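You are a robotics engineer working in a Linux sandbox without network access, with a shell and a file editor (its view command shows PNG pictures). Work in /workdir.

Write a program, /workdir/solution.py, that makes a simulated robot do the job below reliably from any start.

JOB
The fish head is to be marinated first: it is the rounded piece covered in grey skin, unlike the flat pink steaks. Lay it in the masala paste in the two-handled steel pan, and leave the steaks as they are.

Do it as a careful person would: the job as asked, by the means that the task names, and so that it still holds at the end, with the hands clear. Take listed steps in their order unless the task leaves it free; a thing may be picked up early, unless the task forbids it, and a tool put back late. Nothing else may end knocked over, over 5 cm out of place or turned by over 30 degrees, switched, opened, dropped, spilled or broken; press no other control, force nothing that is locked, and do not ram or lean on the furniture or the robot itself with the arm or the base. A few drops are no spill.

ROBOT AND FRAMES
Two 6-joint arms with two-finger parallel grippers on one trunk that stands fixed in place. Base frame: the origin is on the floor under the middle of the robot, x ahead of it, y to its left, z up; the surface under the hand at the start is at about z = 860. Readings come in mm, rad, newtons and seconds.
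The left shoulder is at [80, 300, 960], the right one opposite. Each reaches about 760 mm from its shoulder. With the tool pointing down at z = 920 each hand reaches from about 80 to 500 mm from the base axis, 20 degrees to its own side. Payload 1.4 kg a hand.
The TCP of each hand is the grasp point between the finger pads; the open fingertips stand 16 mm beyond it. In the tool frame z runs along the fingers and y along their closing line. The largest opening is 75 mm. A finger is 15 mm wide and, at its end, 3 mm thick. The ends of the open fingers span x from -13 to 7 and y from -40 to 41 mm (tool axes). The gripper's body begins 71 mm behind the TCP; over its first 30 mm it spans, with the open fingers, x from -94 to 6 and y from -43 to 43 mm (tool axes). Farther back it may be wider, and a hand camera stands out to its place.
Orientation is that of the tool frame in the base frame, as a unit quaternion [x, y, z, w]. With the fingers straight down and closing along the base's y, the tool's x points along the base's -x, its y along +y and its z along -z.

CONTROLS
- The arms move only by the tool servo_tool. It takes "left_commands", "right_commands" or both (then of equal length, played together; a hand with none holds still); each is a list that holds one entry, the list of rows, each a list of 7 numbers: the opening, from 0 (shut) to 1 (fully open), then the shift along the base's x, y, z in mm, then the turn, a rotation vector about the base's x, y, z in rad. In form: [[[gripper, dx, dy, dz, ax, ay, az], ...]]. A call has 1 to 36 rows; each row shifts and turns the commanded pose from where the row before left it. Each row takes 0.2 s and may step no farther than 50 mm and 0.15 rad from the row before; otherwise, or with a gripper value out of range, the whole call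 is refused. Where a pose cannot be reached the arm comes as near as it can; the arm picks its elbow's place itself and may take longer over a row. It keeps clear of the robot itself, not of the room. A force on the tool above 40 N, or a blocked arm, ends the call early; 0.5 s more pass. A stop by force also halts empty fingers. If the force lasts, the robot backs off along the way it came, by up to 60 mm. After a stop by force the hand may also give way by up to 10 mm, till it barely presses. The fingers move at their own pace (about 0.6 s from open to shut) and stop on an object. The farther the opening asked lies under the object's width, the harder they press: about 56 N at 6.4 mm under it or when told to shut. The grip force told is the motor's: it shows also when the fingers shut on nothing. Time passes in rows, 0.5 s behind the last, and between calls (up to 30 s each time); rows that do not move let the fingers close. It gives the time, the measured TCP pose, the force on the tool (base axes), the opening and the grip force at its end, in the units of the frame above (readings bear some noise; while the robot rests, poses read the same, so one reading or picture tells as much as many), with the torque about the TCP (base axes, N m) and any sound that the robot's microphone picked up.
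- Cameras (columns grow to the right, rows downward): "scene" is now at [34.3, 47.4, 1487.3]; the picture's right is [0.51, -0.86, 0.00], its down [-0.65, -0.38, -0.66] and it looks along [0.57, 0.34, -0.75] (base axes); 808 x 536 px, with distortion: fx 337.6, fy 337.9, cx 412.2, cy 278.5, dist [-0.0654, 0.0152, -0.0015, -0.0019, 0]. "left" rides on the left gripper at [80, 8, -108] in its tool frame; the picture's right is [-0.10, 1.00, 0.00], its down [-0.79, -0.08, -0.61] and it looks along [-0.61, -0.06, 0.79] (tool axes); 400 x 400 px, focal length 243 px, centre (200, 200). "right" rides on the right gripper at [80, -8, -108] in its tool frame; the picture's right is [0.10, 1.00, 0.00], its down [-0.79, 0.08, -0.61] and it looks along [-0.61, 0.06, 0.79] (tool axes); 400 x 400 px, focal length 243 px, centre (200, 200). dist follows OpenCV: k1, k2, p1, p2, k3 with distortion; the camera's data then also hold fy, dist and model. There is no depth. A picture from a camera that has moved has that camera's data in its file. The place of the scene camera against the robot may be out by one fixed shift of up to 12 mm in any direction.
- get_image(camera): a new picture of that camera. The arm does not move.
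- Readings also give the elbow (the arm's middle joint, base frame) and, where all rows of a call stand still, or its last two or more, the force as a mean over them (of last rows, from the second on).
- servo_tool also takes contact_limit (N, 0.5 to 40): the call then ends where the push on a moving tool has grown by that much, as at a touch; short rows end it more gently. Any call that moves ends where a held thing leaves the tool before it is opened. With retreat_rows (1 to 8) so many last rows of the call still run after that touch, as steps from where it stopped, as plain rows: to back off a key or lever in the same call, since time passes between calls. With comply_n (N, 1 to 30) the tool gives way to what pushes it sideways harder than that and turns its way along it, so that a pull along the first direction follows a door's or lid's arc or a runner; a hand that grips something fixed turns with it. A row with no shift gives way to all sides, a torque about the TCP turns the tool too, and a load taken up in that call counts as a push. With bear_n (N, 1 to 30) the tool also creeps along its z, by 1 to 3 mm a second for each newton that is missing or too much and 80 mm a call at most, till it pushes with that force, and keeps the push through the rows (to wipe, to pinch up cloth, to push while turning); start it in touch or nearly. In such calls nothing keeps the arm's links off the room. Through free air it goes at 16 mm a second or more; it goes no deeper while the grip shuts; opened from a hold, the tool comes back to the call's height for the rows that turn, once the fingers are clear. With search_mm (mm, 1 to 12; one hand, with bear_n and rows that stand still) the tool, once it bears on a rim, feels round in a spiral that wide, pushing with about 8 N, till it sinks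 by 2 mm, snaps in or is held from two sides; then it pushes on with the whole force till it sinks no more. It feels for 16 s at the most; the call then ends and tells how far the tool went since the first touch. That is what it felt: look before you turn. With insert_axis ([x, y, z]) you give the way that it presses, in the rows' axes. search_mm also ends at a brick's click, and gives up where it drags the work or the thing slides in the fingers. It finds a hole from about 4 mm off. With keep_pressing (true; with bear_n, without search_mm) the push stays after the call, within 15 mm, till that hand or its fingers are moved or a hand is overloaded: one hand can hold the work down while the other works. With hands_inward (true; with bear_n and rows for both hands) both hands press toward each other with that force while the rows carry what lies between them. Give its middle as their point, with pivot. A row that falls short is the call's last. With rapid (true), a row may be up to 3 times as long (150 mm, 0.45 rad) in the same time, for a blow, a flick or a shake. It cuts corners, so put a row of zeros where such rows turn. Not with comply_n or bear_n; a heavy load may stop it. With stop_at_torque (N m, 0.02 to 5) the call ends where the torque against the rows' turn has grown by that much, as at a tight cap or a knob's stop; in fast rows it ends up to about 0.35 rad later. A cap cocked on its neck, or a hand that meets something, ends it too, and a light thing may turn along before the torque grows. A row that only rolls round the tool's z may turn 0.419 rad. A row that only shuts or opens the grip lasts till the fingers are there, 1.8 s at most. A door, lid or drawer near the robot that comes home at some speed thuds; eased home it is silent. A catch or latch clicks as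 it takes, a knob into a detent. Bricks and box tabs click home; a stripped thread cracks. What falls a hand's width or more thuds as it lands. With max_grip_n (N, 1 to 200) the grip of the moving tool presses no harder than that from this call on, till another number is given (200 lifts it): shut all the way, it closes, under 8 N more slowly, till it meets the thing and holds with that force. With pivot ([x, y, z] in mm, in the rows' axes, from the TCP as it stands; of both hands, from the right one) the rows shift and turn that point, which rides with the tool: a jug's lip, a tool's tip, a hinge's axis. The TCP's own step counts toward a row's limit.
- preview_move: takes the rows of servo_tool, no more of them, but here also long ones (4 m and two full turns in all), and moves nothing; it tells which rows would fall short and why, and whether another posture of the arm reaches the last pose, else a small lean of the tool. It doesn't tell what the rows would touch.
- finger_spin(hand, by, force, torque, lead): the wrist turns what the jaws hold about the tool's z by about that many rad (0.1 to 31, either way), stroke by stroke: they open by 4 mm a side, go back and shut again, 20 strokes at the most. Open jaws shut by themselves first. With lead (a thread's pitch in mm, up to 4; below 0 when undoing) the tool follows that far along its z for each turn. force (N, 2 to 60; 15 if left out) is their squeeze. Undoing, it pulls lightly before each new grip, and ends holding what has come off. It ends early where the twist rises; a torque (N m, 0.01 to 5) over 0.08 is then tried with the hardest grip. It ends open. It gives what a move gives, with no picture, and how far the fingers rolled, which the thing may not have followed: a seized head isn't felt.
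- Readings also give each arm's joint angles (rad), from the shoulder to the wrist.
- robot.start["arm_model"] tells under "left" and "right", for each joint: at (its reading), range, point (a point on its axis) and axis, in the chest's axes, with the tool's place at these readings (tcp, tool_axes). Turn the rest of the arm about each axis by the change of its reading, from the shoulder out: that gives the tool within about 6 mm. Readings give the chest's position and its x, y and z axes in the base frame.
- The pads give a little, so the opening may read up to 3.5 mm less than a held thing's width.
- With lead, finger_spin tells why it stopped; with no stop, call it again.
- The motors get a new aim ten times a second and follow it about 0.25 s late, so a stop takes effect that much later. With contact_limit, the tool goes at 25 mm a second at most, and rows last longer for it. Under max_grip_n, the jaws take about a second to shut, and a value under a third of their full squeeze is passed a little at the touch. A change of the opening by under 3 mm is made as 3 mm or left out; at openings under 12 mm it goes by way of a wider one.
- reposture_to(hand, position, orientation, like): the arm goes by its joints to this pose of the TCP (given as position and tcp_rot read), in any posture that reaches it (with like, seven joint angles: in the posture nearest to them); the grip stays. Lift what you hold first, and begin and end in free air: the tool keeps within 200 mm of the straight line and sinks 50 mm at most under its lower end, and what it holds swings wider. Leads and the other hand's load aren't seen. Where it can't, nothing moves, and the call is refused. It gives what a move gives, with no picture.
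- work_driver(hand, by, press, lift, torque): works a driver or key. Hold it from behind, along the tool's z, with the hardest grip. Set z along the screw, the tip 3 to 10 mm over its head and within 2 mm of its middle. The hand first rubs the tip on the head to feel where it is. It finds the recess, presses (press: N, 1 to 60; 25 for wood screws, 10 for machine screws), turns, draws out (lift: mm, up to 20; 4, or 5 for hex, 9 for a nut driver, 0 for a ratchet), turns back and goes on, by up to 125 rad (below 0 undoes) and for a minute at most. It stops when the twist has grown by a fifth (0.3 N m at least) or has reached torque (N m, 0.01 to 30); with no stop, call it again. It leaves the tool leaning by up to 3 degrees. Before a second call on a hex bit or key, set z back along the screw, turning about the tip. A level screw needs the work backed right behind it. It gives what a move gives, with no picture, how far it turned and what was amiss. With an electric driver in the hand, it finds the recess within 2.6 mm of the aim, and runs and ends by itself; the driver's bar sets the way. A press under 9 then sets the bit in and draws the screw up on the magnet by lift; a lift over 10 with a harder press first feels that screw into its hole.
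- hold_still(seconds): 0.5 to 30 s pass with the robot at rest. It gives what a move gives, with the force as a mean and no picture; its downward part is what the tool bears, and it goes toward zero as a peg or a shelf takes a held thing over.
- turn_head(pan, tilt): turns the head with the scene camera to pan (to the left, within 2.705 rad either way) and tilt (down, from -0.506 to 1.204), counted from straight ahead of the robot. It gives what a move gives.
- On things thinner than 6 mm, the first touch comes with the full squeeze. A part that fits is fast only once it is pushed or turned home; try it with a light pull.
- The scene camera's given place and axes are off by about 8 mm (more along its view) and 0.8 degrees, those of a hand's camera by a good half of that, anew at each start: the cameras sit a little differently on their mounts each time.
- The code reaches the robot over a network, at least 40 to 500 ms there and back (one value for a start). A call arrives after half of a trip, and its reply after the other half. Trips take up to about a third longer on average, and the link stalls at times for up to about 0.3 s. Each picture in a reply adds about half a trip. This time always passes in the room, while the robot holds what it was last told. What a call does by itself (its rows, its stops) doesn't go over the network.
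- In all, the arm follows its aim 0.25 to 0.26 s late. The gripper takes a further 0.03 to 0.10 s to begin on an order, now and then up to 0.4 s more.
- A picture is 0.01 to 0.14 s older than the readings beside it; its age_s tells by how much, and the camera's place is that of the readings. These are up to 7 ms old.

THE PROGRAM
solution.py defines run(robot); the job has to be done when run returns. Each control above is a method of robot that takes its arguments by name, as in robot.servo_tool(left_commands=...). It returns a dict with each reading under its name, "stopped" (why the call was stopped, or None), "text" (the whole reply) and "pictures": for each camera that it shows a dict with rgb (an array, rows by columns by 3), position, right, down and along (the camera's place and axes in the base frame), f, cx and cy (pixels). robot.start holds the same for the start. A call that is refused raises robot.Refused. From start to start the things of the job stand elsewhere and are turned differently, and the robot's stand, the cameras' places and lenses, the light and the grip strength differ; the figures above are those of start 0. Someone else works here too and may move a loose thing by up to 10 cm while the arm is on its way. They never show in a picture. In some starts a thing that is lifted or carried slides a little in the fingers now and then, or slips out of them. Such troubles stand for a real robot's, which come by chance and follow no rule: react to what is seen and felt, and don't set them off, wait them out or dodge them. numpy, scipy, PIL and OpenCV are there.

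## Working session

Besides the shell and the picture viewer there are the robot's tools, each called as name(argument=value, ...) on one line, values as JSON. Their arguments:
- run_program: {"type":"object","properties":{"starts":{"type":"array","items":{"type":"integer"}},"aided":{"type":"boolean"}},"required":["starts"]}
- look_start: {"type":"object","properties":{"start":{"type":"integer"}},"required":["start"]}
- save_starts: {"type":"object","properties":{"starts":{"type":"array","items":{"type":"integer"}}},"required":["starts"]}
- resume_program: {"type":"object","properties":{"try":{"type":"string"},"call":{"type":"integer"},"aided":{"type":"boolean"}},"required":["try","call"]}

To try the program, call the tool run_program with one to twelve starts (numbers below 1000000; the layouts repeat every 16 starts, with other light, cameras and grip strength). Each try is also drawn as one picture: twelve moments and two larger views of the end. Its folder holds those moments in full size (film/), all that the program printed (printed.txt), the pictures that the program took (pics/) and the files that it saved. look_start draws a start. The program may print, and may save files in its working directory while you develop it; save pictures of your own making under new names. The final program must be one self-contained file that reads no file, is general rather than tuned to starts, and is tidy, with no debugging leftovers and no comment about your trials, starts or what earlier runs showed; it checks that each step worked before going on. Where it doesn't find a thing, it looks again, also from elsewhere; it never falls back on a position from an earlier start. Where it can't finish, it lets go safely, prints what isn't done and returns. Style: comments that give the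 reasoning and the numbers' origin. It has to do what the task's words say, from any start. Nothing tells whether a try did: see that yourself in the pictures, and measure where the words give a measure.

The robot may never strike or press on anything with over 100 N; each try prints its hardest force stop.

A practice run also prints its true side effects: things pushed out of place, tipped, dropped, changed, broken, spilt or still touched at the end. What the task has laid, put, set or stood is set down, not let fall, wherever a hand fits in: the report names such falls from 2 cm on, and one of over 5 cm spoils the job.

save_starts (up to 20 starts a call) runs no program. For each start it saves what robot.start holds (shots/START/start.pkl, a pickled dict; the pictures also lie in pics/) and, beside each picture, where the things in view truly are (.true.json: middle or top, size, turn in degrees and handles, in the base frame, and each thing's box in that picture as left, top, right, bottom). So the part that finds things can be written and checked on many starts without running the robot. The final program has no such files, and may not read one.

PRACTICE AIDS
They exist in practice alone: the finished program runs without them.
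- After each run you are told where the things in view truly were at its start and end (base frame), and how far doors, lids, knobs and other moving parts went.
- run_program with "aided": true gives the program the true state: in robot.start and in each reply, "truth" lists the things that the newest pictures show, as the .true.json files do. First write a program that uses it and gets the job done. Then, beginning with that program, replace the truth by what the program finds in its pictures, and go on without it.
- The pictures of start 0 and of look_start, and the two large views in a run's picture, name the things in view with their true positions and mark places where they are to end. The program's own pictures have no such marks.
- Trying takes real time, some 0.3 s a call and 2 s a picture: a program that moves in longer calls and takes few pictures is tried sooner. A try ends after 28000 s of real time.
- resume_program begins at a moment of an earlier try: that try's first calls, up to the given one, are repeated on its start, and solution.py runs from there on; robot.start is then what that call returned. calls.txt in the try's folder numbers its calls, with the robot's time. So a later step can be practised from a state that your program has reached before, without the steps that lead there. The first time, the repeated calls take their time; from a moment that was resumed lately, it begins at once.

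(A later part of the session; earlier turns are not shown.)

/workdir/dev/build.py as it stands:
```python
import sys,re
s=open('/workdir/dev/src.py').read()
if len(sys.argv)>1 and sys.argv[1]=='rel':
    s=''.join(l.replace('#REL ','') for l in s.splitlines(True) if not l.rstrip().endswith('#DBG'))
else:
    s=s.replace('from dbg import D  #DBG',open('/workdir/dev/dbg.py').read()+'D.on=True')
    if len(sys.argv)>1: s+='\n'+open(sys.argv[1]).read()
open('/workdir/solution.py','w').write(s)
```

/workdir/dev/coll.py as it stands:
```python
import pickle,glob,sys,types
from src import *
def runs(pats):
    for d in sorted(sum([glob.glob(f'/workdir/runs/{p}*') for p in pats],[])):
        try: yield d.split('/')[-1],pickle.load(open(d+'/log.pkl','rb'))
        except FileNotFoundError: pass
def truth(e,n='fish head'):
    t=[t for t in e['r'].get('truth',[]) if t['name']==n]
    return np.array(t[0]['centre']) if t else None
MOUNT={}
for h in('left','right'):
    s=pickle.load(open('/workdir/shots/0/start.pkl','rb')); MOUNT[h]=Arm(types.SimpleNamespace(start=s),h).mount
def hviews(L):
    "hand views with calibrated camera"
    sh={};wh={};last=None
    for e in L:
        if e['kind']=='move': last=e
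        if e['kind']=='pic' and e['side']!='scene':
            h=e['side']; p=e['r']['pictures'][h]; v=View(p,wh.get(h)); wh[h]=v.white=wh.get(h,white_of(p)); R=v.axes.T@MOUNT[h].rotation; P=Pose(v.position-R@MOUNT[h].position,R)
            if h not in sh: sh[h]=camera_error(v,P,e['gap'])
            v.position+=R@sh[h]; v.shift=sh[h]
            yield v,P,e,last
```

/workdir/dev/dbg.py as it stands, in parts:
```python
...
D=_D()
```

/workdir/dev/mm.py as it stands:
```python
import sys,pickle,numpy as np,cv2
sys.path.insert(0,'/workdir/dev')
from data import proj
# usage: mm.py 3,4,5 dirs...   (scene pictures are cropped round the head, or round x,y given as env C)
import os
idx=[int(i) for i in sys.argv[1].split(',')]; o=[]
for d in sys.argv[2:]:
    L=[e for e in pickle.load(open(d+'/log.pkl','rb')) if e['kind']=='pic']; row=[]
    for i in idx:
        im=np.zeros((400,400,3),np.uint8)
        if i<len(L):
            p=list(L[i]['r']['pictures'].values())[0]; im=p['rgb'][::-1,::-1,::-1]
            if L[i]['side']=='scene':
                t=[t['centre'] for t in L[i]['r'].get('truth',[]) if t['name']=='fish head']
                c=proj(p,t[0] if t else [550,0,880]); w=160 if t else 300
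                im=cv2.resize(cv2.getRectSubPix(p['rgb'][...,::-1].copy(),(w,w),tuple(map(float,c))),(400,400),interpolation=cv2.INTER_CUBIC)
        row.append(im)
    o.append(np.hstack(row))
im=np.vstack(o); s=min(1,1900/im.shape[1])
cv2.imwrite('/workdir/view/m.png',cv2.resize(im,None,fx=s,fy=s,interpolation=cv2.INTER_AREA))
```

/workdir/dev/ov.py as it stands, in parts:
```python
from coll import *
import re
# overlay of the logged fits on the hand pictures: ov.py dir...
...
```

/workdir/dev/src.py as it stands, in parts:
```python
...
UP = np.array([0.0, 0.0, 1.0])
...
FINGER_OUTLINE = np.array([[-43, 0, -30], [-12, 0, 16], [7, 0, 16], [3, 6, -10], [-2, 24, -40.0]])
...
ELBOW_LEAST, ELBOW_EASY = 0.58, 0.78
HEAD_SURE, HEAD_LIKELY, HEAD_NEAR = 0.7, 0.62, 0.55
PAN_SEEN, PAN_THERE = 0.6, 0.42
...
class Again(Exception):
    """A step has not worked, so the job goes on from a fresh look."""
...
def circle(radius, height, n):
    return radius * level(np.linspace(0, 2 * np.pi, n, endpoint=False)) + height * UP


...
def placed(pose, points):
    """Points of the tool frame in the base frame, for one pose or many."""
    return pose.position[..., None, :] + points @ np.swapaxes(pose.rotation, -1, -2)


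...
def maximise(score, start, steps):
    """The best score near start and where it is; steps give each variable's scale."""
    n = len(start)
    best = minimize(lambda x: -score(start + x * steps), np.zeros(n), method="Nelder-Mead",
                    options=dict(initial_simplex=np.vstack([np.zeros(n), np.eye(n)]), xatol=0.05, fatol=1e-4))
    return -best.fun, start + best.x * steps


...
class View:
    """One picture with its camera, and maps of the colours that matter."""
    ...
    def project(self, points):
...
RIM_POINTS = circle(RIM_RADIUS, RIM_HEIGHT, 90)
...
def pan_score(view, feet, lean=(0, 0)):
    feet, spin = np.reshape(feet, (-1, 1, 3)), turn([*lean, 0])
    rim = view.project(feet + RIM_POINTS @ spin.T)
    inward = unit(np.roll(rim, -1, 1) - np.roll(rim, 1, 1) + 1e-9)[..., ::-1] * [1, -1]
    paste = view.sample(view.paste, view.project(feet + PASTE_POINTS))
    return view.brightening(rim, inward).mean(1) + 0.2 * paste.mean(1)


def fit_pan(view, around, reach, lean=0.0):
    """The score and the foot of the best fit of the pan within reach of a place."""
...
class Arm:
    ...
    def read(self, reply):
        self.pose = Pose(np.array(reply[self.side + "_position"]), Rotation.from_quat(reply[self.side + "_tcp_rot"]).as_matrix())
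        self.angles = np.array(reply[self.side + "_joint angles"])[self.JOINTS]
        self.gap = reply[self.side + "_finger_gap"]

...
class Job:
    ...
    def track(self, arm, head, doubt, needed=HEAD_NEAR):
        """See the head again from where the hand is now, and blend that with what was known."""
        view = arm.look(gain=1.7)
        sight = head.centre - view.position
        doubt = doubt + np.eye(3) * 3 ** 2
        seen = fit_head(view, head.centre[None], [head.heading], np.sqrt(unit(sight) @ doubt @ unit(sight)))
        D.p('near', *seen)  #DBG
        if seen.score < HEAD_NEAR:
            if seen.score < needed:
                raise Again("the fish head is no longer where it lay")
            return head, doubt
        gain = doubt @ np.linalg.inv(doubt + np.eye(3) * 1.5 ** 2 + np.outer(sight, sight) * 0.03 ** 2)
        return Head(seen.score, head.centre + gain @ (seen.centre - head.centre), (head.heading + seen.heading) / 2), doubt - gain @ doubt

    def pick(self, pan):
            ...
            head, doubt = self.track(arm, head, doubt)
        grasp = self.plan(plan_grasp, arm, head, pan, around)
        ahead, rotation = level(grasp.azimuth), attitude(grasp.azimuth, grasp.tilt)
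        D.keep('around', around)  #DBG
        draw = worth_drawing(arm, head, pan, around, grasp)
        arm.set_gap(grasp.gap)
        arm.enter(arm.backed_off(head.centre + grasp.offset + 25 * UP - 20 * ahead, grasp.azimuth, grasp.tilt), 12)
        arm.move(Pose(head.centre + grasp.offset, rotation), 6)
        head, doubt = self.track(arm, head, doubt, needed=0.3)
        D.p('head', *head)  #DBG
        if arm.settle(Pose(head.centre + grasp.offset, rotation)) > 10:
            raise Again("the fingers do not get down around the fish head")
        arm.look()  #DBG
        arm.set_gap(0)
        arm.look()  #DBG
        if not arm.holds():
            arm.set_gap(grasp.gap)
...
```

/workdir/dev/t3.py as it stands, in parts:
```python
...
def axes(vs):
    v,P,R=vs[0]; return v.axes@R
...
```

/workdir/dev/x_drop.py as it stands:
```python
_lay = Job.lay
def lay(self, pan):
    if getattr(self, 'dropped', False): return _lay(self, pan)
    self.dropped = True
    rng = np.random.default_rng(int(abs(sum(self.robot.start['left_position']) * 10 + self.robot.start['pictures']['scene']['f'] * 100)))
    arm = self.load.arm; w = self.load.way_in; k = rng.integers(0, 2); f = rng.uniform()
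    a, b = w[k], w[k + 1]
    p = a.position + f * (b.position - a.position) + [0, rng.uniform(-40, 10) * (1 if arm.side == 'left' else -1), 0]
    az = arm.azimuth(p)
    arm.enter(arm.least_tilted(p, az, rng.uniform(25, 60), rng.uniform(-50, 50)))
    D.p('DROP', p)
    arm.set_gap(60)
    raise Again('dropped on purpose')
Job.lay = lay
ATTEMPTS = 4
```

View /workdir/runs/017_start1005/film.png

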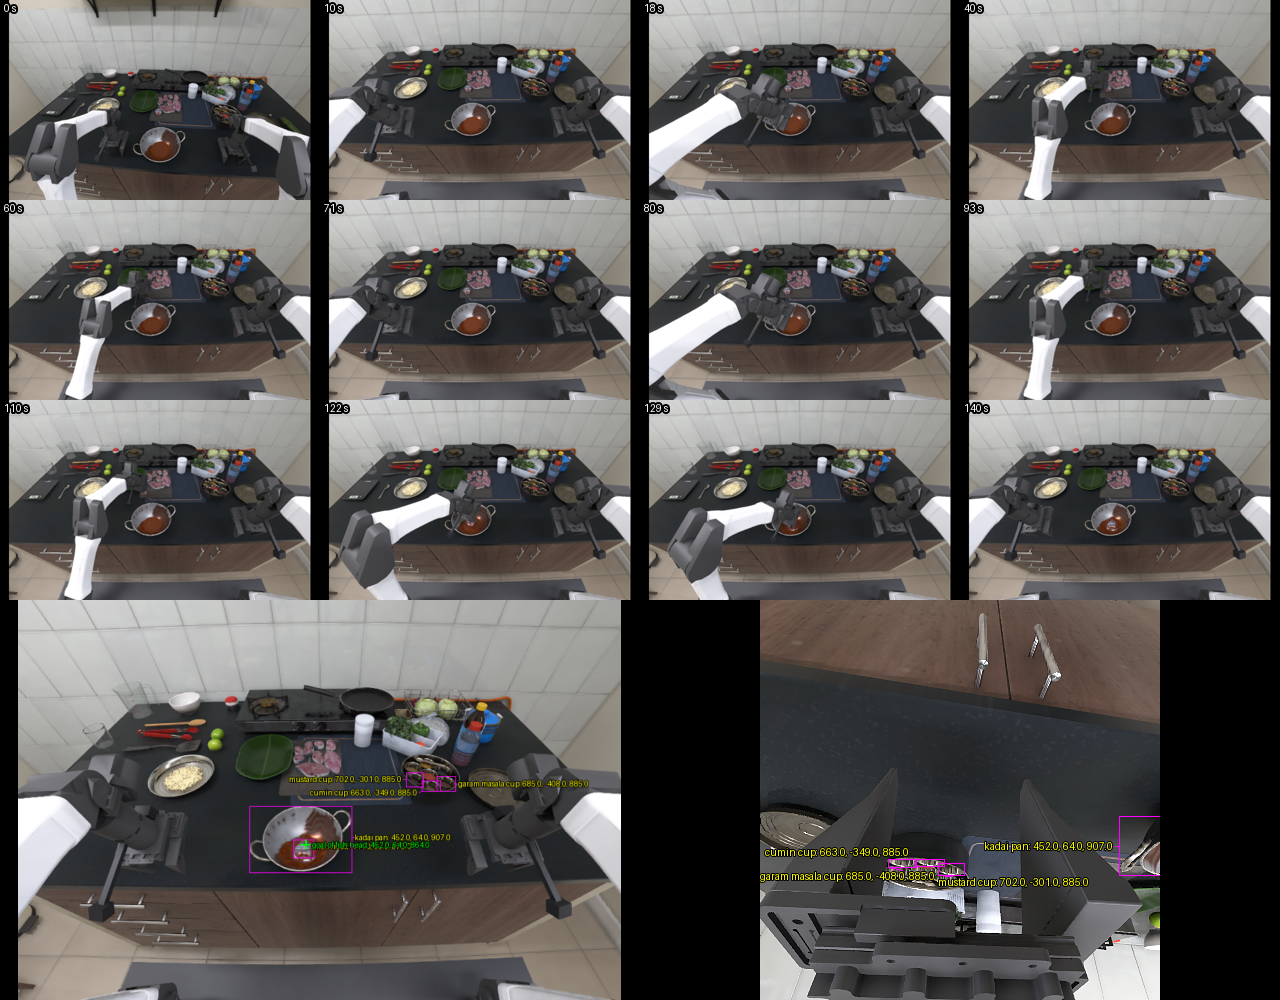

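```bash
cd /workdir/dev; python - <<'E'
s=open('src.py').read()
def rep(a,b):
    global s
    assert s.count(a)==1,(a,s.count(a)); s=s.replace(a,b)
rep("""        if seen.score < HEAD_NEAR:
            if seen.score < needed:
                raise Again("the fish head is no longer where it lay")
            return head, doubt
""","""        if seen.score < needed:
            raise Again("the fish head is no longer where it lay")
""")
rep("needed=0.3)","needed=HEAD_SHADED)")
rep("HEAD_SURE, HEAD_LIKELY, HEAD_NEAR = 0.7, 0.62, 0.55","HEAD_SURE, HEAD_LIKELY, HEAD_NEAR, HEAD_SHADED = 0.7, 0.62, 0.55, 0.35")
open('src.py','w').write(s)
E
python build.py x_drop.py
```

```text
(no output)
```

run_program(starts=[201,203,209,213,215,216], aided=true)

```text
start 201: the program ran to its end; ended at 186 s after 79 calls; force stops 0; side effects: none; picture: runs/018_start201/film.png
truly, at the start (base frame, mm): fish head middle [707.0, 55.0, 877.0]; kadai top [440.0, 8.0, 864.0], turned -175.0 degrees; mustard cup middle [652.0, -351.0, 885.0], turned -90.0 degrees; garam masala cup middle [635.0, -458.0, 885.0], turned -90.0 degrees; kadai pan middle [440.0, 8.0, 907.0], turned -175.0 degrees; round spice box middle [674.0, -409.0, 890.0], turned -90.0 degrees; coriander cup middle [713.0, -361.0, 885.0], turned -90.0 degrees; top counter unit drawer middle [521.0, 585.0, 736.0], slid to 0.0 (shut 0.0, open 475.0); black pepper cup middle [696.0, -467.0, 884.0], turned -90.0 degrees; turmeric cup middle [735.0, -419.0, 885.0], turned -90.0 degrees; semolina plate middle [715.0, 480.0, 873.0], turned -90.0 degrees; spice spoon middle [737.0, -431.0, 907.0], turned -110.0 degrees; bag of flour middle [511.0, 134.0, 568.0], turned -90.0 degrees; blue work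 mat middle [784.0, -133.0, 861.0], turned -90.0 degrees; second counter unit drawer middle [521.0, 585.0, 591.0], slid to 0.0 (shut 0.0, open 475.0); green leaf platter middle [822.0, 186.0, 874.0], turned -90.0 degrees
truly, at the end (base frame, mm): fish head middle [580.0, 126.0, 874.0]; kadai top [440.0, 8.0, 864.0], turned -175.0 degrees; cumin cup middle [613.0, -399.0, 885.0], turned -90.0 degrees; kadai pan middle [440.0, 8.0, 907.0], turned -175.0 degrees; mustard cup middle [652.0, -351.0, 885.0], turned -90.0 degrees; garam masala cup middle [635.0, -458.0, 885.0], turned -90.0 degrees; chilli cup middle [674.0, -409.0, 885.0], turned -90.0 degrees; round spice box middle [674.0, -409.0, 890.0], turned -90.0 degrees; coriander cup middle [713.0, -361.0, 885.0], turned -90.0 degrees; top counter unit drawer middle [521.0, 585.0, 736.0], slid to 0.0 (shut 0.0, open 475.0); black pepper cup middle [696.0, -467.0, 884.0], turned -90.0 degrees
truly, parts that move: top counter unit drawer slides from 0 (shut) to 475 (open) mm: 0 at the start, 0 to 0 on the way, 0 at the end; second counter unit drawer slides from 0 (shut) to 475 (open) mm: 0 at the start, 0 to 0 on the way, 0 at the end; left stove knob turns from 0 (shut) to 170 (open) degrees: 0 at the start, 0 to 0 on the way, 0 at the end; right stove knob turns from 0 (shut) to 170 (open) degrees: 0 at the start, 0 to 0 on the way, 0 at the end
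Looking again: dropped on purpose.
Looking again: the fish head is no longer where it lay.
Looking again: the fish head is no longer where it lay.
Looking again: the fish head is no longer where it lay.
Not done: the fish head is not laid in the paste, as the fish head is no longer where it lay.

start 203: the program ran to its end; ended at 180 s after 81 calls; force stops 0; side effects: none; picture: runs/018_start203/film.png
truly, at the start (base frame, mm): fish head middle [707.0, 55.0, 877.0]; kadai top [394.0, -107.0, 864.0], turned 162.0 degrees; kadai pan middle [394.0, -107.0, 907.0], turned 162.0 degrees; mustard cup middle [652.0, -351.0, 885.0], turned -90.0 degrees; round spice box middle [674.0, -409.0, 890.0], turned -90.0 degrees; coriander cup middle [713.0, -361.0, 885.0], turned -90.0 degrees; black pepper cup middle [696.0, -467.0, 884.0], turned -90.0 degrees; top counter unit drawer middle [521.0, 585.0, 736.0], slid to 0.0 (shut 0.0, open 475.0); turmeric cup middle [735.0, -419.0, 885.0], turned -90.0 degrees; spice spoon middle [737.0, -431.0, 907.0], turned -110.0 degrees; semolina plate middle [715.0, 480.0, 873.0], turned -90.0 degrees; bag of flour middle [511.0, 134.0, 568.0], turned -90.0 degrees; spice box lid middle [626.0, -651.0, 874.0], turned -90.0 degrees; blue work mat middle [784.0, -133.0, 861.0], turned -90.0 degrees; second counter unit drawer middle [521.0, 585.0, 591.0], slid to 0.0 (shut 0.0, open 475.0); green leaf platter middle [822.0, 186.0, 874.0], turned -90.0 degrees
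truly, at the end (base frame, mm): fish head middle [398.0, -108.0, 880.0]; kadai top [394.0, -107.0, 864.0], turned 162.0 degrees; kadai pan middle [394.0, -107.0, 907.0], turned 162.0 degrees; cumin cup middle [613.0, -399.0, 885.0], turned -90.0 degrees; mustard cup middle [652.0, -351.0, 885.0], turned -90.0 degrees; garam masala cup middle [635.0, -458.0, 885.0], turned -90.0 degrees; chilli cup middle [674.0, -409.0, 885.0], turned -90.0 degrees; round spice box middle [674.0, -409.0, 890.0], turned -90.0 degrees; top counter unit drawer middle [521.0, 585.0, 736.0], slid to 0.0 (shut 0.0, open 475.0); coriander cup middle [713.0, -361.0, 885.0], turned -90.0 degrees; black pepper cup middle [696.0, -467.0, 884.0], turned -90.0 degrees
truly, parts that move: top counter unit drawer slides from 0 (shut) to 475 (open) mm: 0 at the start, 0 to 0 on the way, 0 at the end; second counter unit drawer slides from 0 (shut) to 475 (open) mm: 0 at the start, 0 to 0 on the way, 0 at the end; left stove knob turns from 0 (shut) to 170 (open) degrees: 0 at the start, 0 to 0 on the way, 0 at the end
Looking again: dropped on purpose.
Done: the fish head lies in the paste.

start 209: the program ran to its end; ended at 216 s after 106 calls; force stops 0; side effects: none; picture: runs/018_start209/film.png
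truly, at the start (base frame, mm): fish head middle [707.0, -145.0, 877.0]; kadai top [384.0, -183.0, 864.0], turned 3.0 degrees; kadai pan middle [384.0, -183.0, 907.0], turned 3.0 degrees; top counter unit drawer middle [521.0, 385.0, 736.0], slid to 0.0 (shut 0.0, open 475.0); large fish steak middle [748.0, -203.0, 871.0]; blue work mat middle [784.0, -333.0, 861.0], turned -90.0 degrees; large fish steak middle [789.0, -275.0, 872.0]; steel chopping board middle [787.0, -200.0, 862.0], turned -90.0 degrees; semolina plate middle [715.0, 280.0, 873.0], turned -90.0 degrees; medium fish steak middle [822.0, -220.0, 871.0]; second counter unit drawer middle [521.0, 385.0, 591.0], slid to 0.0 (shut 0.0, open 475.0); small fish steak middle [806.0, -145.0, 873.0]; round spice box middle [674.0, -609.0, 890.0], turned -90.0 degrees; teaspoon middle [690.0, 485.0, 867.0], turned -5.0 degrees; garam masala cup middle [635.0, -658.0, 885.0], turned -90.0 degrees; turmeric cup middle [735.0, -619.0, 885.0], turned -90.0 degrees
truly, at the end (base frame, mm): fish head middle [515.0, -201.0, 884.0]; kadai top [384.0, -183.0, 864.0], turned 3.0 degrees; kadai pan middle [384.0, -183.0, 907.0], turned 3.0 degrees; top counter unit drawer middle [521.0, 385.0, 736.0], slid to 0.0 (shut 0.0, open 475.0); cumin cup middle [613.0, -599.0, 885.0], turned -90.0 degrees; mustard cup middle [652.0, -551.0, 885.0], turned -90.0 degrees; semolina plate middle [715.0, 280.0, 873.0], turned -90.0 degrees
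truly, parts that move: top counter unit drawer slides from 0 (shut) to 475 (open) mm: 0 at the start, 0 to 0 on the way, 0 at the end; second counter unit drawer slides from 0 (shut) to 475 (open) mm: 0 at the start, 0 to 0 on the way, 0 at the end; left stove knob turns from 0 (shut) to 170 (open) degrees: 0 at the start, 0 to 0 on the way, 0 at the end; right stove knob turns from 0 (shut) to 170 (open) degrees: 0 at the start, 0 to 0 on the way, 0 at the end
Looking again: dropped on purpose.
Looking again: the fish head is no longer where it lay.
Looking again: the fish head is no longer where it lay.
Looking again: the fish head is no longer where it lay.
Not done: the fish head is not laid in the paste, as the fish head is no longer where it lay.

start 213: the program ran to its end; ended at 173 s after 89 calls; force stops 0; side effects: none; picture: runs/018_start213/film.png
truly, at the start (base frame, mm): fish head middle [707.0, 155.0, 877.0]; kadai top [401.0, -103.0, 864.0], turned 164.0 degrees; garam masala cup middle [640.0, -358.0, 885.0], turned -89.0 degrees; mustard cup middle [654.0, -252.0, 885.0], turned -89.0 degrees; chilli cup middle [678.0, -309.0, 885.0], turned -89.0 degrees; round spice box middle [678.0, -309.0, 890.0], turned -89.0 degrees; coriander cup middle [716.0, -260.0, 885.0], turned -89.0 degrees; turmeric cup middle [740.0, -318.0, 885.0], turned -89.0 degrees; kadai pan middle [401.0, -103.0, 907.0], turned 164.0 degrees; spice spoon middle [742.0, -330.0, 907.0], turned -109.0 degrees; spice box lid middle [626.0, -551.0, 874.0], turned -90.0 degrees; tomato middle [843.0, -321.0, 890.0]; clear bottle middle [804.0, -484.0, 941.0], turned -90.0 degrees; bag of flour middle [511.0, 234.0, 568.0], turned -90.0 degrees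; red bottle cap middle [804.0, -484.0, 1017.0], turned -90.0 degrees; blue work mat middle [784.0, -33.0, 861.0], turned -90.0 degrees
truly, at the end (base frame, mm): fish head middle [645.0, 161.0, 880.0]; kadai top [401.0, -103.0, 864.0], turned 164.0 degrees; kadai pan middle [401.0, -103.0, 907.0], turned 164.0 degrees; cumin cup middle [616.0, -301.0, 885.0], turned -89.0 degrees; garam masala cup middle [640.0, -358.0, 885.0], turned -89.0 degrees; mustard cup middle [654.0, -252.0, 885.0], turned -89.0 degrees; chilli cup middle [678.0, -309.0, 885.0], turned -89.0 degrees; round spice box middle [678.0, -309.0, 890.0], turned -89.0 degrees; spice box lid middle [626.0, -551.0, 874.0], turned -90.0 degrees; black pepper cup middle [702.0, -367.0, 884.0], turned -89.0 degrees; coriander cup middle [716.0, -260.0, 885.0], turned -89.0 degrees
truly, parts that move: left stove knob turns from 0 (shut) to 170 (open) degrees: 0 at the start, 0 to 0 on the way, 0 at the end
Looking again: dropped on purpose.
Looking again: the fish head is not to be seen.
Looking again: the fish head is not to be seen.
Looking again: the hand camera does not show the pan.
Not done: the fish head is not laid in the paste, as the hand camera does not show the pan.

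start 215: the program ran to its end; ended at 148 s after 81 calls; force stops 0; side effects: none; picture: runs/018_start215/film.png
truly, at the start (base frame, mm): fish head middle [707.0, 55.0, 877.0]; kadai top [399.0, -92.0, 864.0], turned 88.0 degrees; kadai pan middle [399.0, -92.0, 907.0], turned 88.0 degrees; mustard cup middle [652.0, -351.0, 885.0], turned -90.0 degrees; garam masala cup middle [635.0, -458.0, 885.0], turned -90.0 degrees; chilli cup middle [674.0, -409.0, 885.0], turned -90.0 degrees; round spice box middle [674.0, -409.0, 890.0], turned -90.0 degrees; coriander cup middle [713.0, -361.0, 885.0], turned -90.0 degrees; black pepper cup middle [696.0, -467.0, 884.0], turned -90.0 degrees; top counter unit drawer middle [521.0, 585.0, 736.0], slid to 0.0 (shut 0.0, open 475.0); turmeric cup middle [735.0, -419.0, 885.0], turned -90.0 degrees; semolina plate middle [715.0, 480.0, 873.0], turned -90.0 degrees; spice spoon middle [737.0, -431.0, 907.0], turned -110.0 degrees; bag of flour middle [511.0, 134.0, 568.0], turned -90.0 degrees; spice box lid middle [626.0, -651.0, 874.0], turned -90.0 degrees; blue work mat middle [784.0, -133.0, 861.0], turned -90.0 degrees
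truly, at the end (base frame, mm): fish head middle [408.0, -99.0, 878.0]; kadai top [399.0, -92.0, 864.0], turned 88.0 degrees; kadai pan middle [399.0, -92.0, 907.0], turned 88.0 degrees; cumin cup middle [613.0, -399.0, 885.0], turned -90.0 degrees; mustard cup middle [652.0, -351.0, 885.0], turned -90.0 degrees; garam masala cup middle [635.0, -458.0, 885.0], turned -90.0 degrees; chilli cup middle [674.0, -409.0, 885.0], turned -90.0 degrees; round spice box middle [674.0, -409.0, 890.0], turned -90.0 degrees; coriander cup middle [713.0, -361.0, 885.0], turned -90.0 degrees; top counter unit drawer middle [521.0, 585.0, 736.0], slid to 0.0 (shut 0.0, open 475.0); black pepper cup middle [696.0, -467.0, 884.0], turned -90.0 degrees
truly, parts that move: top counter unit drawer slides from 0 (shut) to 475 (open) mm: 0 at the start, 0 to 0 on the way, 0 at the end; left stove knob turns from 0 (shut) to 170 (open) degrees: 0 at the start, 0 to 0 on the way, 0 at the end; right stove knob turns from 0 (shut) to 170 (open) degrees: 0 at the start, 0 to 0 on the way, 0 at the end
Looking again: dropped on purpose.
Done: the fish head lies in the paste.

start 216: the program ran to its end; ended at 214 s after 109 calls; force stops 0; side effects: none; picture: runs/018_start216/film.png
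truly, at the start (base frame, mm): fish head middle [707.0, 55.0, 877.0]; kadai top [453.0, -42.0, 864.0], turned 0.0 degrees; mustard cup middle [652.0, -351.0, 885.0], turned -90.0 degrees; kadai pan middle [453.0, -42.0, 907.0], turned 0.0 degrees; garam masala cup middle [635.0, -458.0, 885.0], turned -90.0 degrees; round spice box middle [674.0, -409.0, 890.0], turned -90.0 degrees; coriander cup middle [713.0, -361.0, 885.0], turned -90.0 degrees; black pepper cup middle [696.0, -467.0, 884.0], turned -90.0 degrees; top counter unit drawer middle [521.0, 585.0, 736.0], slid to 0.0 (shut 0.0, open 475.0); turmeric cup middle [735.0, -419.0, 885.0], turned -90.0 degrees; semolina plate middle [715.0, 480.0, 873.0], turned -90.0 degrees; spice spoon middle [737.0, -431.0, 907.0], turned -110.0 degrees; bag of flour middle [511.0, 134.0, 568.0], turned -90.0 degrees; blue work mat middle [784.0, -133.0, 861.0], turned -90.0 degrees; second counter unit drawer middle [521.0, 585.0, 591.0], slid to 0.0 (shut 0.0, open 475.0); green leaf platter middle [822.0, 186.0, 874.0], turned -90.0 degrees
truly, at the end (base frame, mm): fish head middle [687.0, 110.0, 888.0]; kadai top [453.0, -42.0, 864.0], turned 0.0 degrees; cumin cup middle [613.0, -399.0, 885.0], turned -90.0 degrees; kadai pan middle [453.0, -42.0, 907.0], turned 0.0 degrees; mustard cup middle [652.0, -351.0, 885.0], turned -90.0 degrees; garam masala cup middle [635.0, -458.0, 885.0], turned -90.0 degrees; chilli cup middle [674.0, -409.0, 885.0], turned -90.0 degrees; round spice box middle [674.0, -409.0, 890.0], turned -90.0 degrees; coriander cup middle [713.0, -361.0, 885.0], turned -90.0 degrees; top counter unit drawer middle [521.0, 585.0, 736.0], slid to 0.0 (shut 0.0, open 475.0); black pepper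 cup middle [696.0, -467.0, 884.0], turned -90.0 degrees
truly, parts that move: top counter unit drawer slides from 0 (shut) to 475 (open) mm: 0 at the start, 0 to 0 on the way, 0 at the end; second counter unit drawer slides from 0 (shut) to 475 (open) mm: 0 at the start, 0 to 0 on the way, 0 at the end; left stove knob turns from 0 (shut) to 170 (open) degrees: 0 at the start, 0 to 0 on the way, 0 at the end; right stove knob turns from 0 (shut) to 170 (open) degrees: 0 at the start, 0 to 0 on the way, 0 at the end
Looking again: dropped on purpose.
Looking again: the fish head lay too far off for a full grip and has been drawn nearer.
Looking again: the fish head is not to be seen.
Looking again: the fish head is not to be seen.
Not done: the fish head is not laid in the paste, as the fish head is not to be seen.
```

```bash
cd /workdir; for s in 201 209 213 216; do echo == $s; sed -n '/DROP/,$p' runs/018_start$s/log.txt | grep -v '^ mv\|^lean\|^pan there\|^scene pan\|^ pic' | cut -c1-120 | head -22; done; cd dev; sed -i 's/\]\[:5\]:/][:int(os.environ.get("N",5))]:/; s/^import re/import re,os/; s/^N=5/N=6/' ov.py; N=6 python ov.py 018_start201 018_start209 018_start213 018_start216
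```

```text
== 201
DROP [591 113 1015]
scene head 0.98 [544 103 881] 0.29
hand pan 0.93 [444 6.9 865] was [418 -9.7 860]
far 0.94 [577 131 881] 0.42
grasp left 3.79 weak 0.00 yaw 45 tilt 26 short 5.00 h 7.00 gap 67 room 90 clear 18 strain 0.36
near 0.50 [581 128 883] -0.02
scene head 0.98 [544 103 881] 0.29
hand pan 0.93 [444 6.6 865] was [417 -9.6 860]
far 0.94 [577 132 882] 0.41
grasp left 3.90 weak 0.00 yaw 45 tilt 26 short 5.00 h 7.00 gap 67 room 88 clear 17 strain 0.34
near 0.49 [584 130 881] -0.03
scene head 0.98 [544 103 881] 0.29
hand pan 0.93 [445 6.7 865] was [417 -9.7 860]
far 0.95 [576 132 882] 0.45
grasp left 3.57 weak 0.00 yaw 45 tilt 26 short 5.00 h 7.00 gap 66 room 86 clear 18 strain 0.27
near 0.49 [582 129 882] -0.05
== 209
DROP [553 -147 1038]
scene head 0.59 [437 547 865] 3.99
scene head 0.58 [532 -246 865] 0.29
scene head 0.55 [448 -525 869] 3.51
hand pan 0.94 [391 -181 866] was [397 -185 860]
far 0.49 [523 -194 887] 3.32
far 0.54 [514 -199 884] 4.27
far 0.65 [423 -120 888] 4.44
grasp right 17 weak 9.00 yaw 35 tilt 18 short 23 h 7.00 gap 62 room 31 clear 5.10 strain 0.00
near 0.42 [407 -108 906] 4.64
scene head 0.58 [425 531 883] 4.01
scene head 0.58 [531 -245 867] 0.31
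scene head 0.52 [434 -510 876] 3.66
hand pan 0.94 [391 -181 867] was [397 -185 860]
far 0.48 [526 -194 885] 3.32
far 0.55 [508 -201 892] 4.24
far 0.67 [422 -120 890] 4.44
grasp right 15 weak 6.25 yaw 35 tilt 18 short 20 h 7.00 gap 62 room 32 clear 3.34 strain 0.00
near 0.41 [408 -107 906] 4.63
scene head 0.59 [426 534 880] 4.04
scene head 0.58 [531 -244 867] 0.32
scene head 0.52 [445 -389 883] 3.63
== 213
DROP [636 158 977]
scene head 0.55 [660 169 868] 2.64
scene head 0.60 [666 170 869] 2.67
scene head 0.52 [659 172 862] 2.66
calib 0.41 [2.6 2.1 -0.0]
hand pan 0.84 [426 -77 904] was [406 -99 860]
far 0.50 [598 25.6 926] 1.32
far 0.55 [599 9.2 904] 1.03
far 0.38 [701 -181 932] 1.79
scene head 0.55 [660 169 868] 2.64
scene head 0.60 [667 170 869] 2.69
scene head 0.51 [657 171 863] 2.73
hand pan 0.62 [436 -58 894] was [406 -99 860]
far 0.52 [611 48 919] 3.46
far 0.58 [565 42 897] 0.41
far 0.43 [640 77 909] 1.13
scene head 0.55 [661 169 867] 2.63
scene head 0.58 [669 171 867] 2.71
scene head 0.53 [657 171 864] 2.71
hand pan 0.55 [420 -40 860] was [406 -99 860]
== 216
DROP [633 47 995]
scene head 0.73 [707 115 871] 3.36
hand pan 0.92 [452 -63 883] was [452 -38 860]
far 0.63 [749 77 870] 3.09
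grasp left 20 weak 9.66 yaw 5.00 tilt 58 short 23 h 9.02 gap 63 room 1.53 clear 48 strain 1.00
near 0.63 [751 83 875] 3.27
grasp left 21 weak 9.37 yaw 0.00 tilt 60 short 17 h 13 gap 62 room 0.93 clear 76 strain 1.00
near 0.58 [757 84 885] 3.17
grasp left 20 weak 8.65 yaw 0.00 tilt 60 short 20 h 11 gap 62 room 1.05 clear 77 strain 1.00
grasp left 7.28 weak 2.25 yaw 10 tilt 58 short 14 h 7.00 gap 63 room 4.80 clear 31 strain 0.00
draw clear 115
near 0.71 [753 89 888] 3.54
head 0.71 [753 88 888] 3.36
miss [1.2 -0.6 -3.8]
scene head 0.62 [566 -73 891] 4.73
scene head 0.56 [578 -78 882] 4.65
scene head 0.62 [565 -67 889] 4.82
calib 0.52 [-4.0 -2.6 7.4]
hand pan 0.92 [452 -41 860] was [452 -38 860]
far 0.50 [606 -38 867] 3.44
far 0.56 [577 -53 870] 3.22
far 0.55 [569 -56 878] 3.18
```

View /workdir/view/m.png

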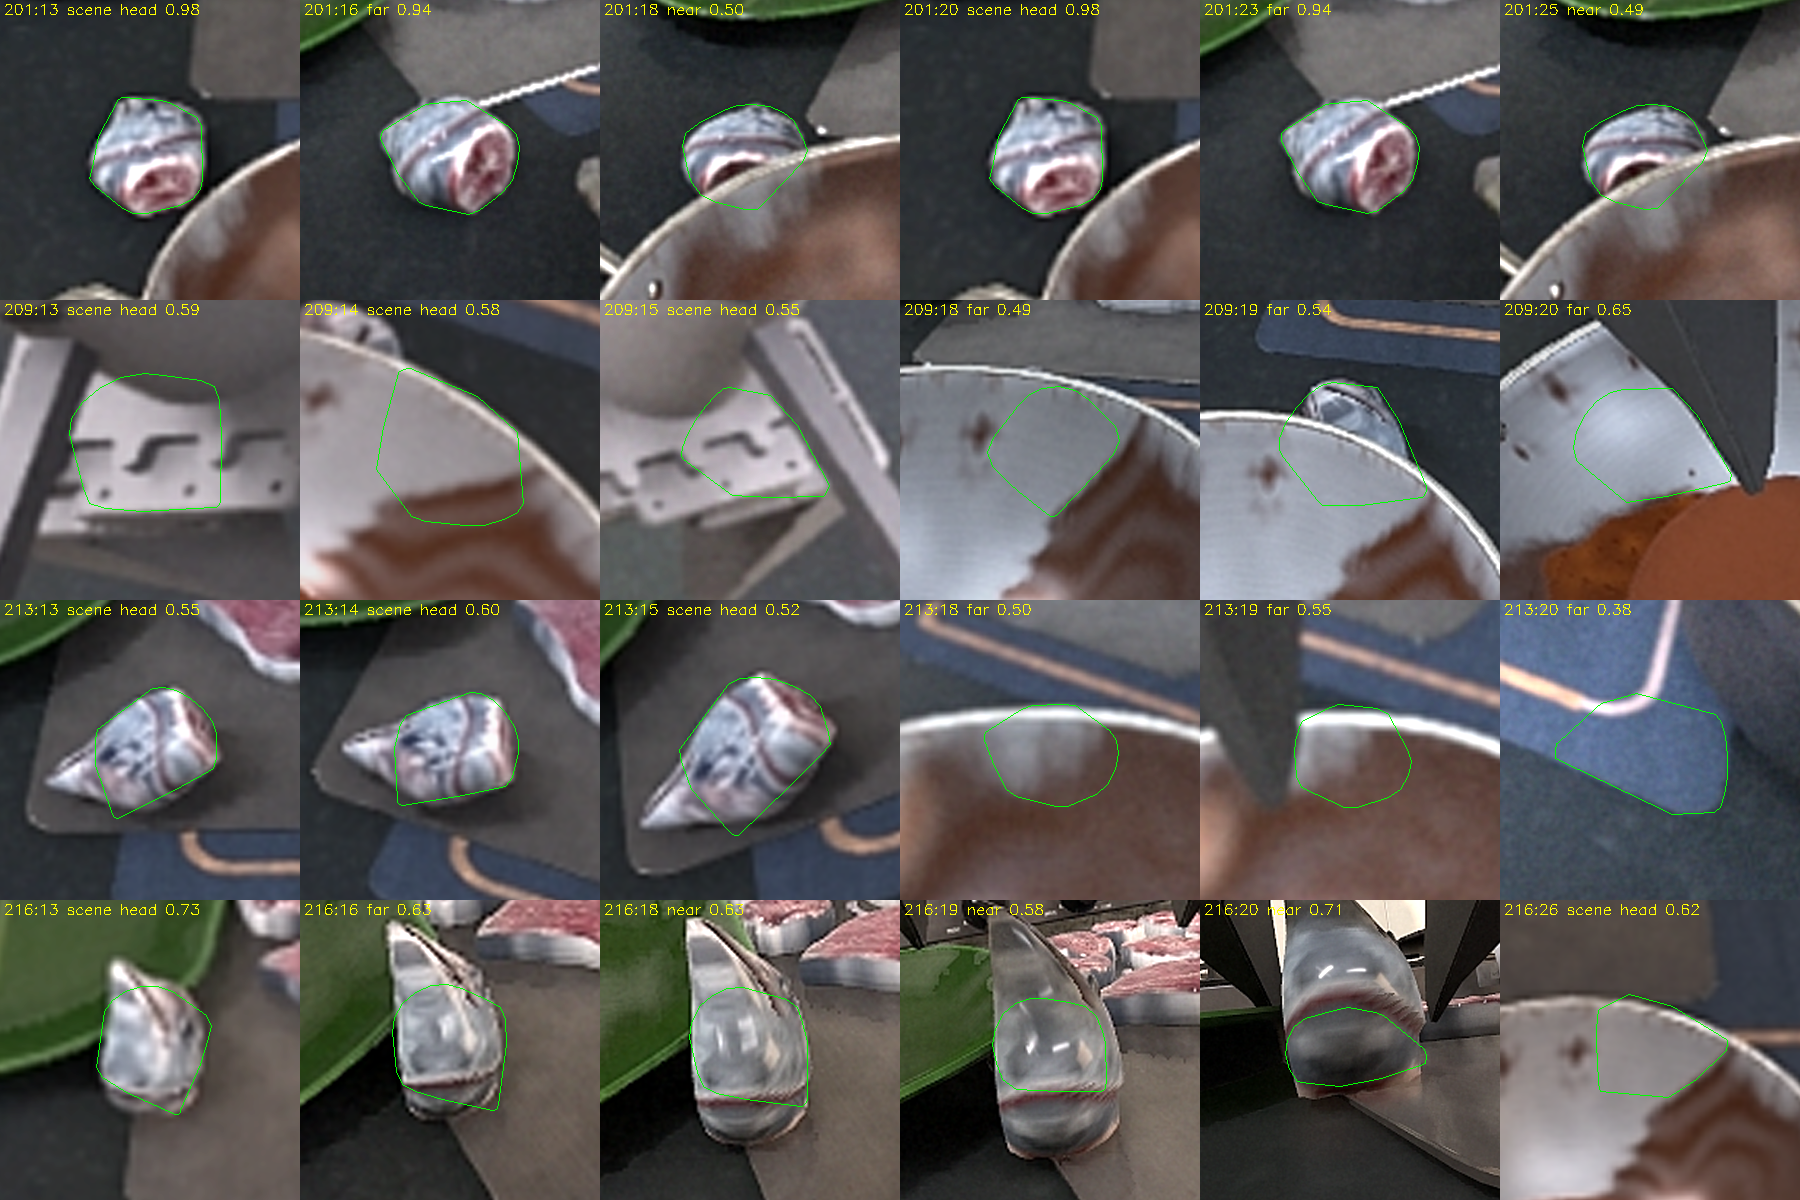

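```bash
cd /workdir/dev; cat > t24.py <<'E'
from coll import *
import re
for d,L in runs(['018','016']):
    P=[e for e in L if e['kind']=='pic']
    t=[t for t in P[0]['r']['truth'] if t['name']=='fish head']; u=[t for t in P[13]['r']['truth'] if t['name']=='fish head']
    if d.endswith('200'): print(t)
    print(d,[{k:v for k,v in x.items() if k not in('name','box','boxes')} for x in u])
E
python t24.py | cut -c1-260; cd ..; grep -n 'pic 1[6-9]\|calib\|lean' runs/018_start213/log.txt | head -20; python dev/mm.py 2,16,18,19,20 runs/018_start213;  cp view/m.png view/a.png; python dev/mm.py 16,18,19,20,22 runs/018_start216; python -c "
import cv2,numpy as np; cv2.imwrite('view/m.png',np.vstack([cv2.imread('view/a.png'),cv2.imread('view/m.png')]))"
```

```text
[{'name': 'fish head', 'centre': [707.0, 55.0, 877.0], 'corners': [[741.0, 64.0, 872.0], [696.0, 82.0, 879.0], [683.0, 47.0, 868.0], [719.0, 32.0, 878.0]], 'top_z': 895.0}]
016_start200 [{'centre': [589.0, 86.0, 875.0], 'corners': [[614.0, 88.0, 875.0], [594.0, 120.0, 868.0], [559.0, 86.0, 876.0], [587.0, 60.0, 866.0]], 'top_z': 893.0}]
016_start201 [{'centre': [574.0, 131.0, 874.0], 'corners': [[600.0, 131.0, 875.0], [582.0, 165.0, 869.0], [545.0, 134.0, 876.0], [569.0, 107.0, 864.0]], 'top_z': 892.0}]
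016_start202 [{'centre': [648.0, 35.0, 880.0], 'corners': [[671.0, 46.0, 878.0], [627.0, 53.0, 873.0], [622.0, 21.0, 878.0], [669.0, 7.0, 871.0]], 'top_z': 899.0}]
016_start203 [{'centre': [598.0, 90.0, 875.0], 'corners': [[623.0, 83.0, 876.0], [616.0, 121.0, 870.0], [571.0, 101.0, 876.0], [588.0, 68.0, 876.0]], 'top_z': 892.0}]
016_start206 [{'centre': [621.0, 128.0, 875.0], 'corners': [[655.0, 135.0, 869.0], [611.0, 156.0, 875.0], [597.0, 121.0, 865.0], [631.0, 105.0, 877.0]], 'top_z': 892.0}]
016_start209 [{'centre': [520.0, -188.0, 884.0], 'corners': [[542.0, -190.0, 890.0], [536.0, -171.0, 893.0], [494.0, -191.0, 880.0], [504.0, -207.0, 879.0]], 'top_z': 918.0}]
016_start213 [{'centre': [616.0, 174.0, 877.0], 'corners': [[642.0, 175.0, 881.0], [624.0, 209.0, 873.0], [587.0, 176.0, 876.0], [614.0, 149.0, 867.0]], 'top_z': 895.0}]
016_start214 [{'centre': [553.0, 76.0, 874.0], 'corners': [[582.0, 57.0, 869.0], [565.0, 103.0, 876.0], [530.0, 88.0, 864.0], [544.0, 52.0, 875.0]], 'top_z': 892.0}]
018_start201 [{'centre': [580.0, 126.0, 874.0], 'corners': [[610.0, 145.0, 869.0], [561.0, 148.0, 876.0], [560.0, 111.0, 864.0], [599.0, 108.0, 875.0]], 'top_z': 892.0}]
018_start203 [{'centre': [575.0, 141.0, 876.0], 'corners': [[607.0, 129.0, 868.0], [589.0, 163.0, 874.0], [548.0, 145.0, 870.0], [561.0, 115.0, 875.0]], 'top_z': 896.0}]
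018_start209 [{'centre': [515.0, -201.0, 884.0], 'corners': [[536.0, -197.0, 890.0], [526.0, -180.0, 893.0], [490.0, -211.0, 880.0], [504.0, -224.0, 879.0]], 'top_z': 918.0}]
018_start213 [{'centre': [645.0, 161.0, 880.0], 'corners': [[674.0, 160.0, 878.0], [641.0, 195.0, 871.0], [619.0, 163.0, 878.0], [645.0, 134.0, 876.0]], 'top_z': 900.0}]
018_start215 [{'centre': [591.0, 123.0, 874.0], 'corners': [[612.0, 108.0, 875.0], [616.0, 147.0, 869.0], [568.0, 141.0, 876.0], [573.0, 105.0, 864.0]], 'top_z': 892.0}]
018_start216 [{'centre': [694.0, 105.0, 887.0], 'corners': [[718.0, 104.0, 897.0], [674.0, 123.0, 883.0], [668.0, 104.0, 883.0], [707.0, 88.0, 893.0]], 'top_z': 922.0}]
6:lean [-0.0 0.0]
13:calib 0.50 [-4.7 -0.3 -6.0]
14:lean [-3.9 -0.2]
56:lean [-0.0 -0.0]
66: pic 16 right [645 161 880] [401 -103 907]
67:calib 0.41 [2.6 2.1 -0.0]
68:lean [3.4 -10.3]
70: pic 17 scene [645 161 880] [401 -103 907]
73: pic 18 right [645 161 880] [401 -103 907]
76: pic 19 right [645 161 880] [401 -103 907]
84:lean [0.0 0.0]
95:lean [8.9 -10.9]
111:lean [0.0 0.0]
122:lean [8.3 5.9]
129:lean [0.0 0.0]
```

View /workdir/view/m.png

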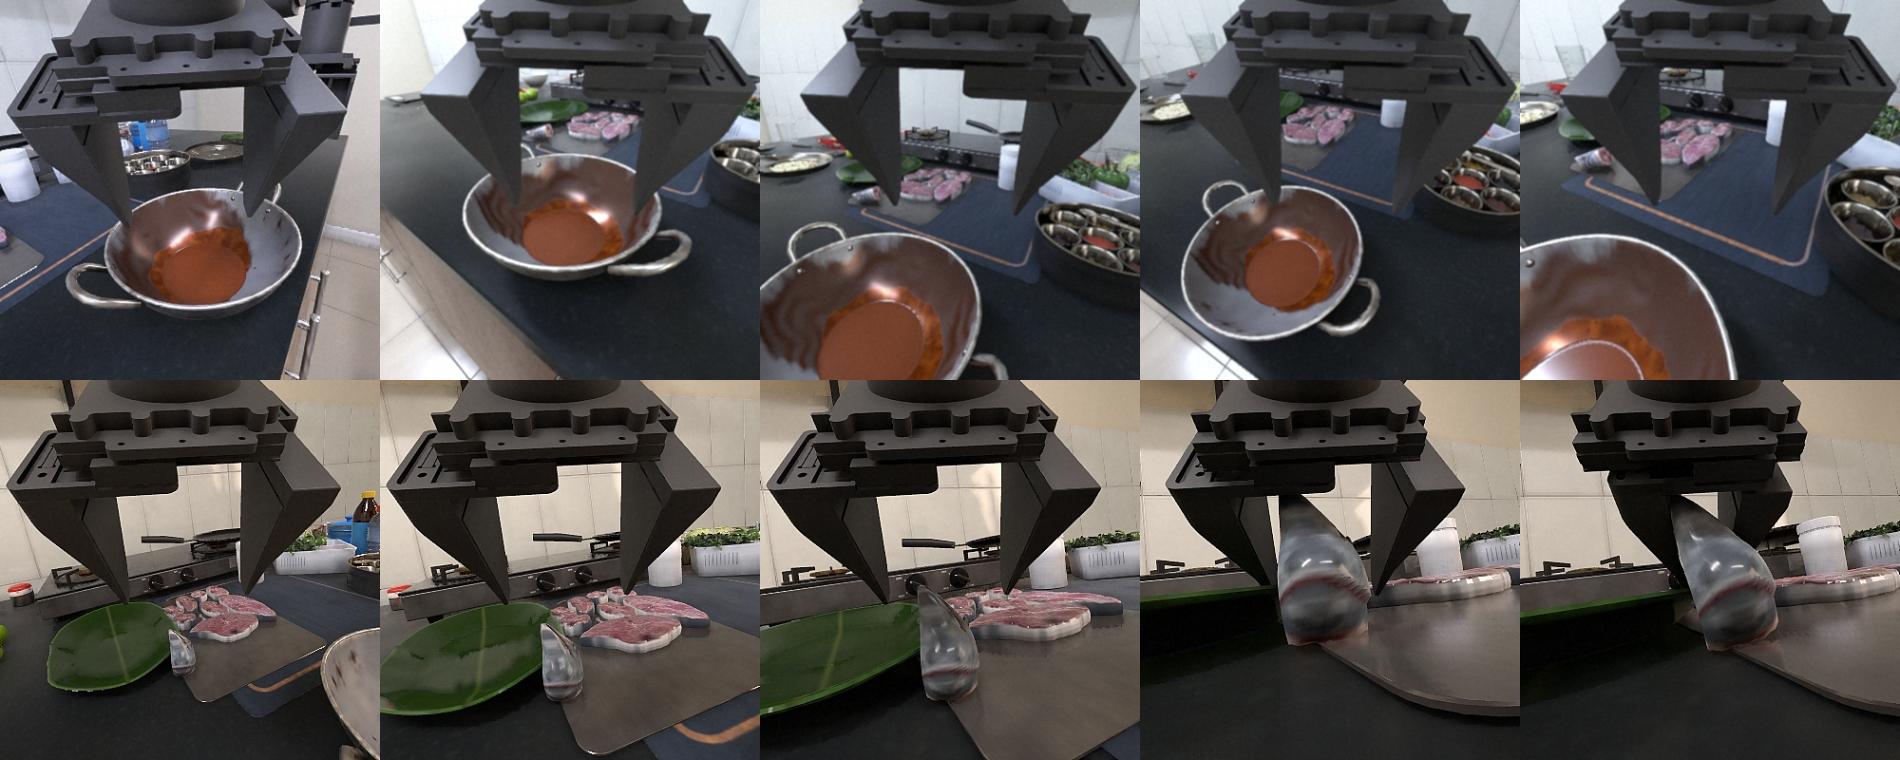

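```bash
cd /workdir/dev; cat > t25.py <<'E'
exec(open('t18.py').read().split('for d,L')[0])
import src
src.D.p=print
tiles=[]
for d,L in runs(['018_start213','018_start216','018_start209']):
    for v,P,e,last in hviews(L):
        if e['side']!='right': continue
        p=e['r']['pictures']['right']; Pt=truth(e,'kadai pan')-47*UP
        w=View(p,v.white,3); w.position=v.position
        print(d,'shift',v.shift,'pose',e['pose'][0],'aim',last['aim'][0],last['r']['right_joint angles'])
        im=p['rgb'].copy()
        R=v.axes.T@MOUNT['right'].rotation
        for side in (1,-1): cv2.polylines(im,[v.project(placed(P,(FINGER_OUTLINE+[0,e['gap']/2,0])*[1,side,1])).round().astype(np.int32)],False,(255,255,0),1)
        cv2.polylines(im,[v.project(Pt+RIM_POINTS).round().astype(np.int32)],True,(0,255,0),1)
        cv2.polylines(im,[v.project(Pt+circle(50,9,30)).round().astype(np.int32)],True,(0,255,0),1)
        s,x=maximise(lambda x:pan_score(w,x[:3],x[3:])[0],np.r_[Pt,0,0],np.array([4,4,4,.02,.02])); print(s,x[:3]-Pt,np.degrees(x[3:]))
        s,ft=fit_pan(w,Pt,60,0.06); print(s,ft-Pt)
        cv2.polylines(im,[v.project(ft+circle(50,9,30)).round().astype(np.int32)],True,(0,255,255),1)
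        tiles.append(cv2.resize(im[::-1,::-1,::-1],None,fx=1.5,fy=1.5,interpolation=cv2.INTER_CUBIC)); break
cv2.imwrite('../view/m.png',np.hstack(tiles))
E
python t25.py
```

```text
calib 0.5596555314391747 [-1.  1. -8.]
018_start209 shift [-1.  1. -8.] pose [ 311. -214. 1020.] aim [ 311. -214. 1020.] [0.328, -0.323, 0.0, 1.974, 0.976, 1.566, 0.002]
0.9392238217262892 [7. 3. 6.] [-2. -2.]
lean [-2. -2.]
0.9395133100633873 [7. 3. 6.]
calib 0.4911353535240521 [-5. -1. -6.]
calib 0.3989063606936186 [ 3.  3. -2.]
018_start213 shift [ 3.  3. -2.] pose [ 328. -148. 1021.] aim [ 328. -145. 1020.] [0.513, -0.164, 0.0, 1.854, 0.932, 1.567, 0.002]
0.17200815979836886 [ 1.  7. 12.] [-1. -2.]
lean [3. 4.]
0.4965709302399972 [13. 41. 13.]
calib 0.5530202343782329 [-2. -2. -6.]
calib 0.5113589711787232 [-4. -1.  8.]
018_start216 shift [-4. -1.  8.] pose [ 375.  -91. 1018.] aim [ 378.  -88. 1020.] [0.583, 0.103, 0.0, 1.604, 0.92, 1.566, 0.002]
0.9192904844825308 [-2.  2. -0.] [1. 2.]
lean [1. 2.]
0.9194255241380395 [-2.  2. -0.]
```

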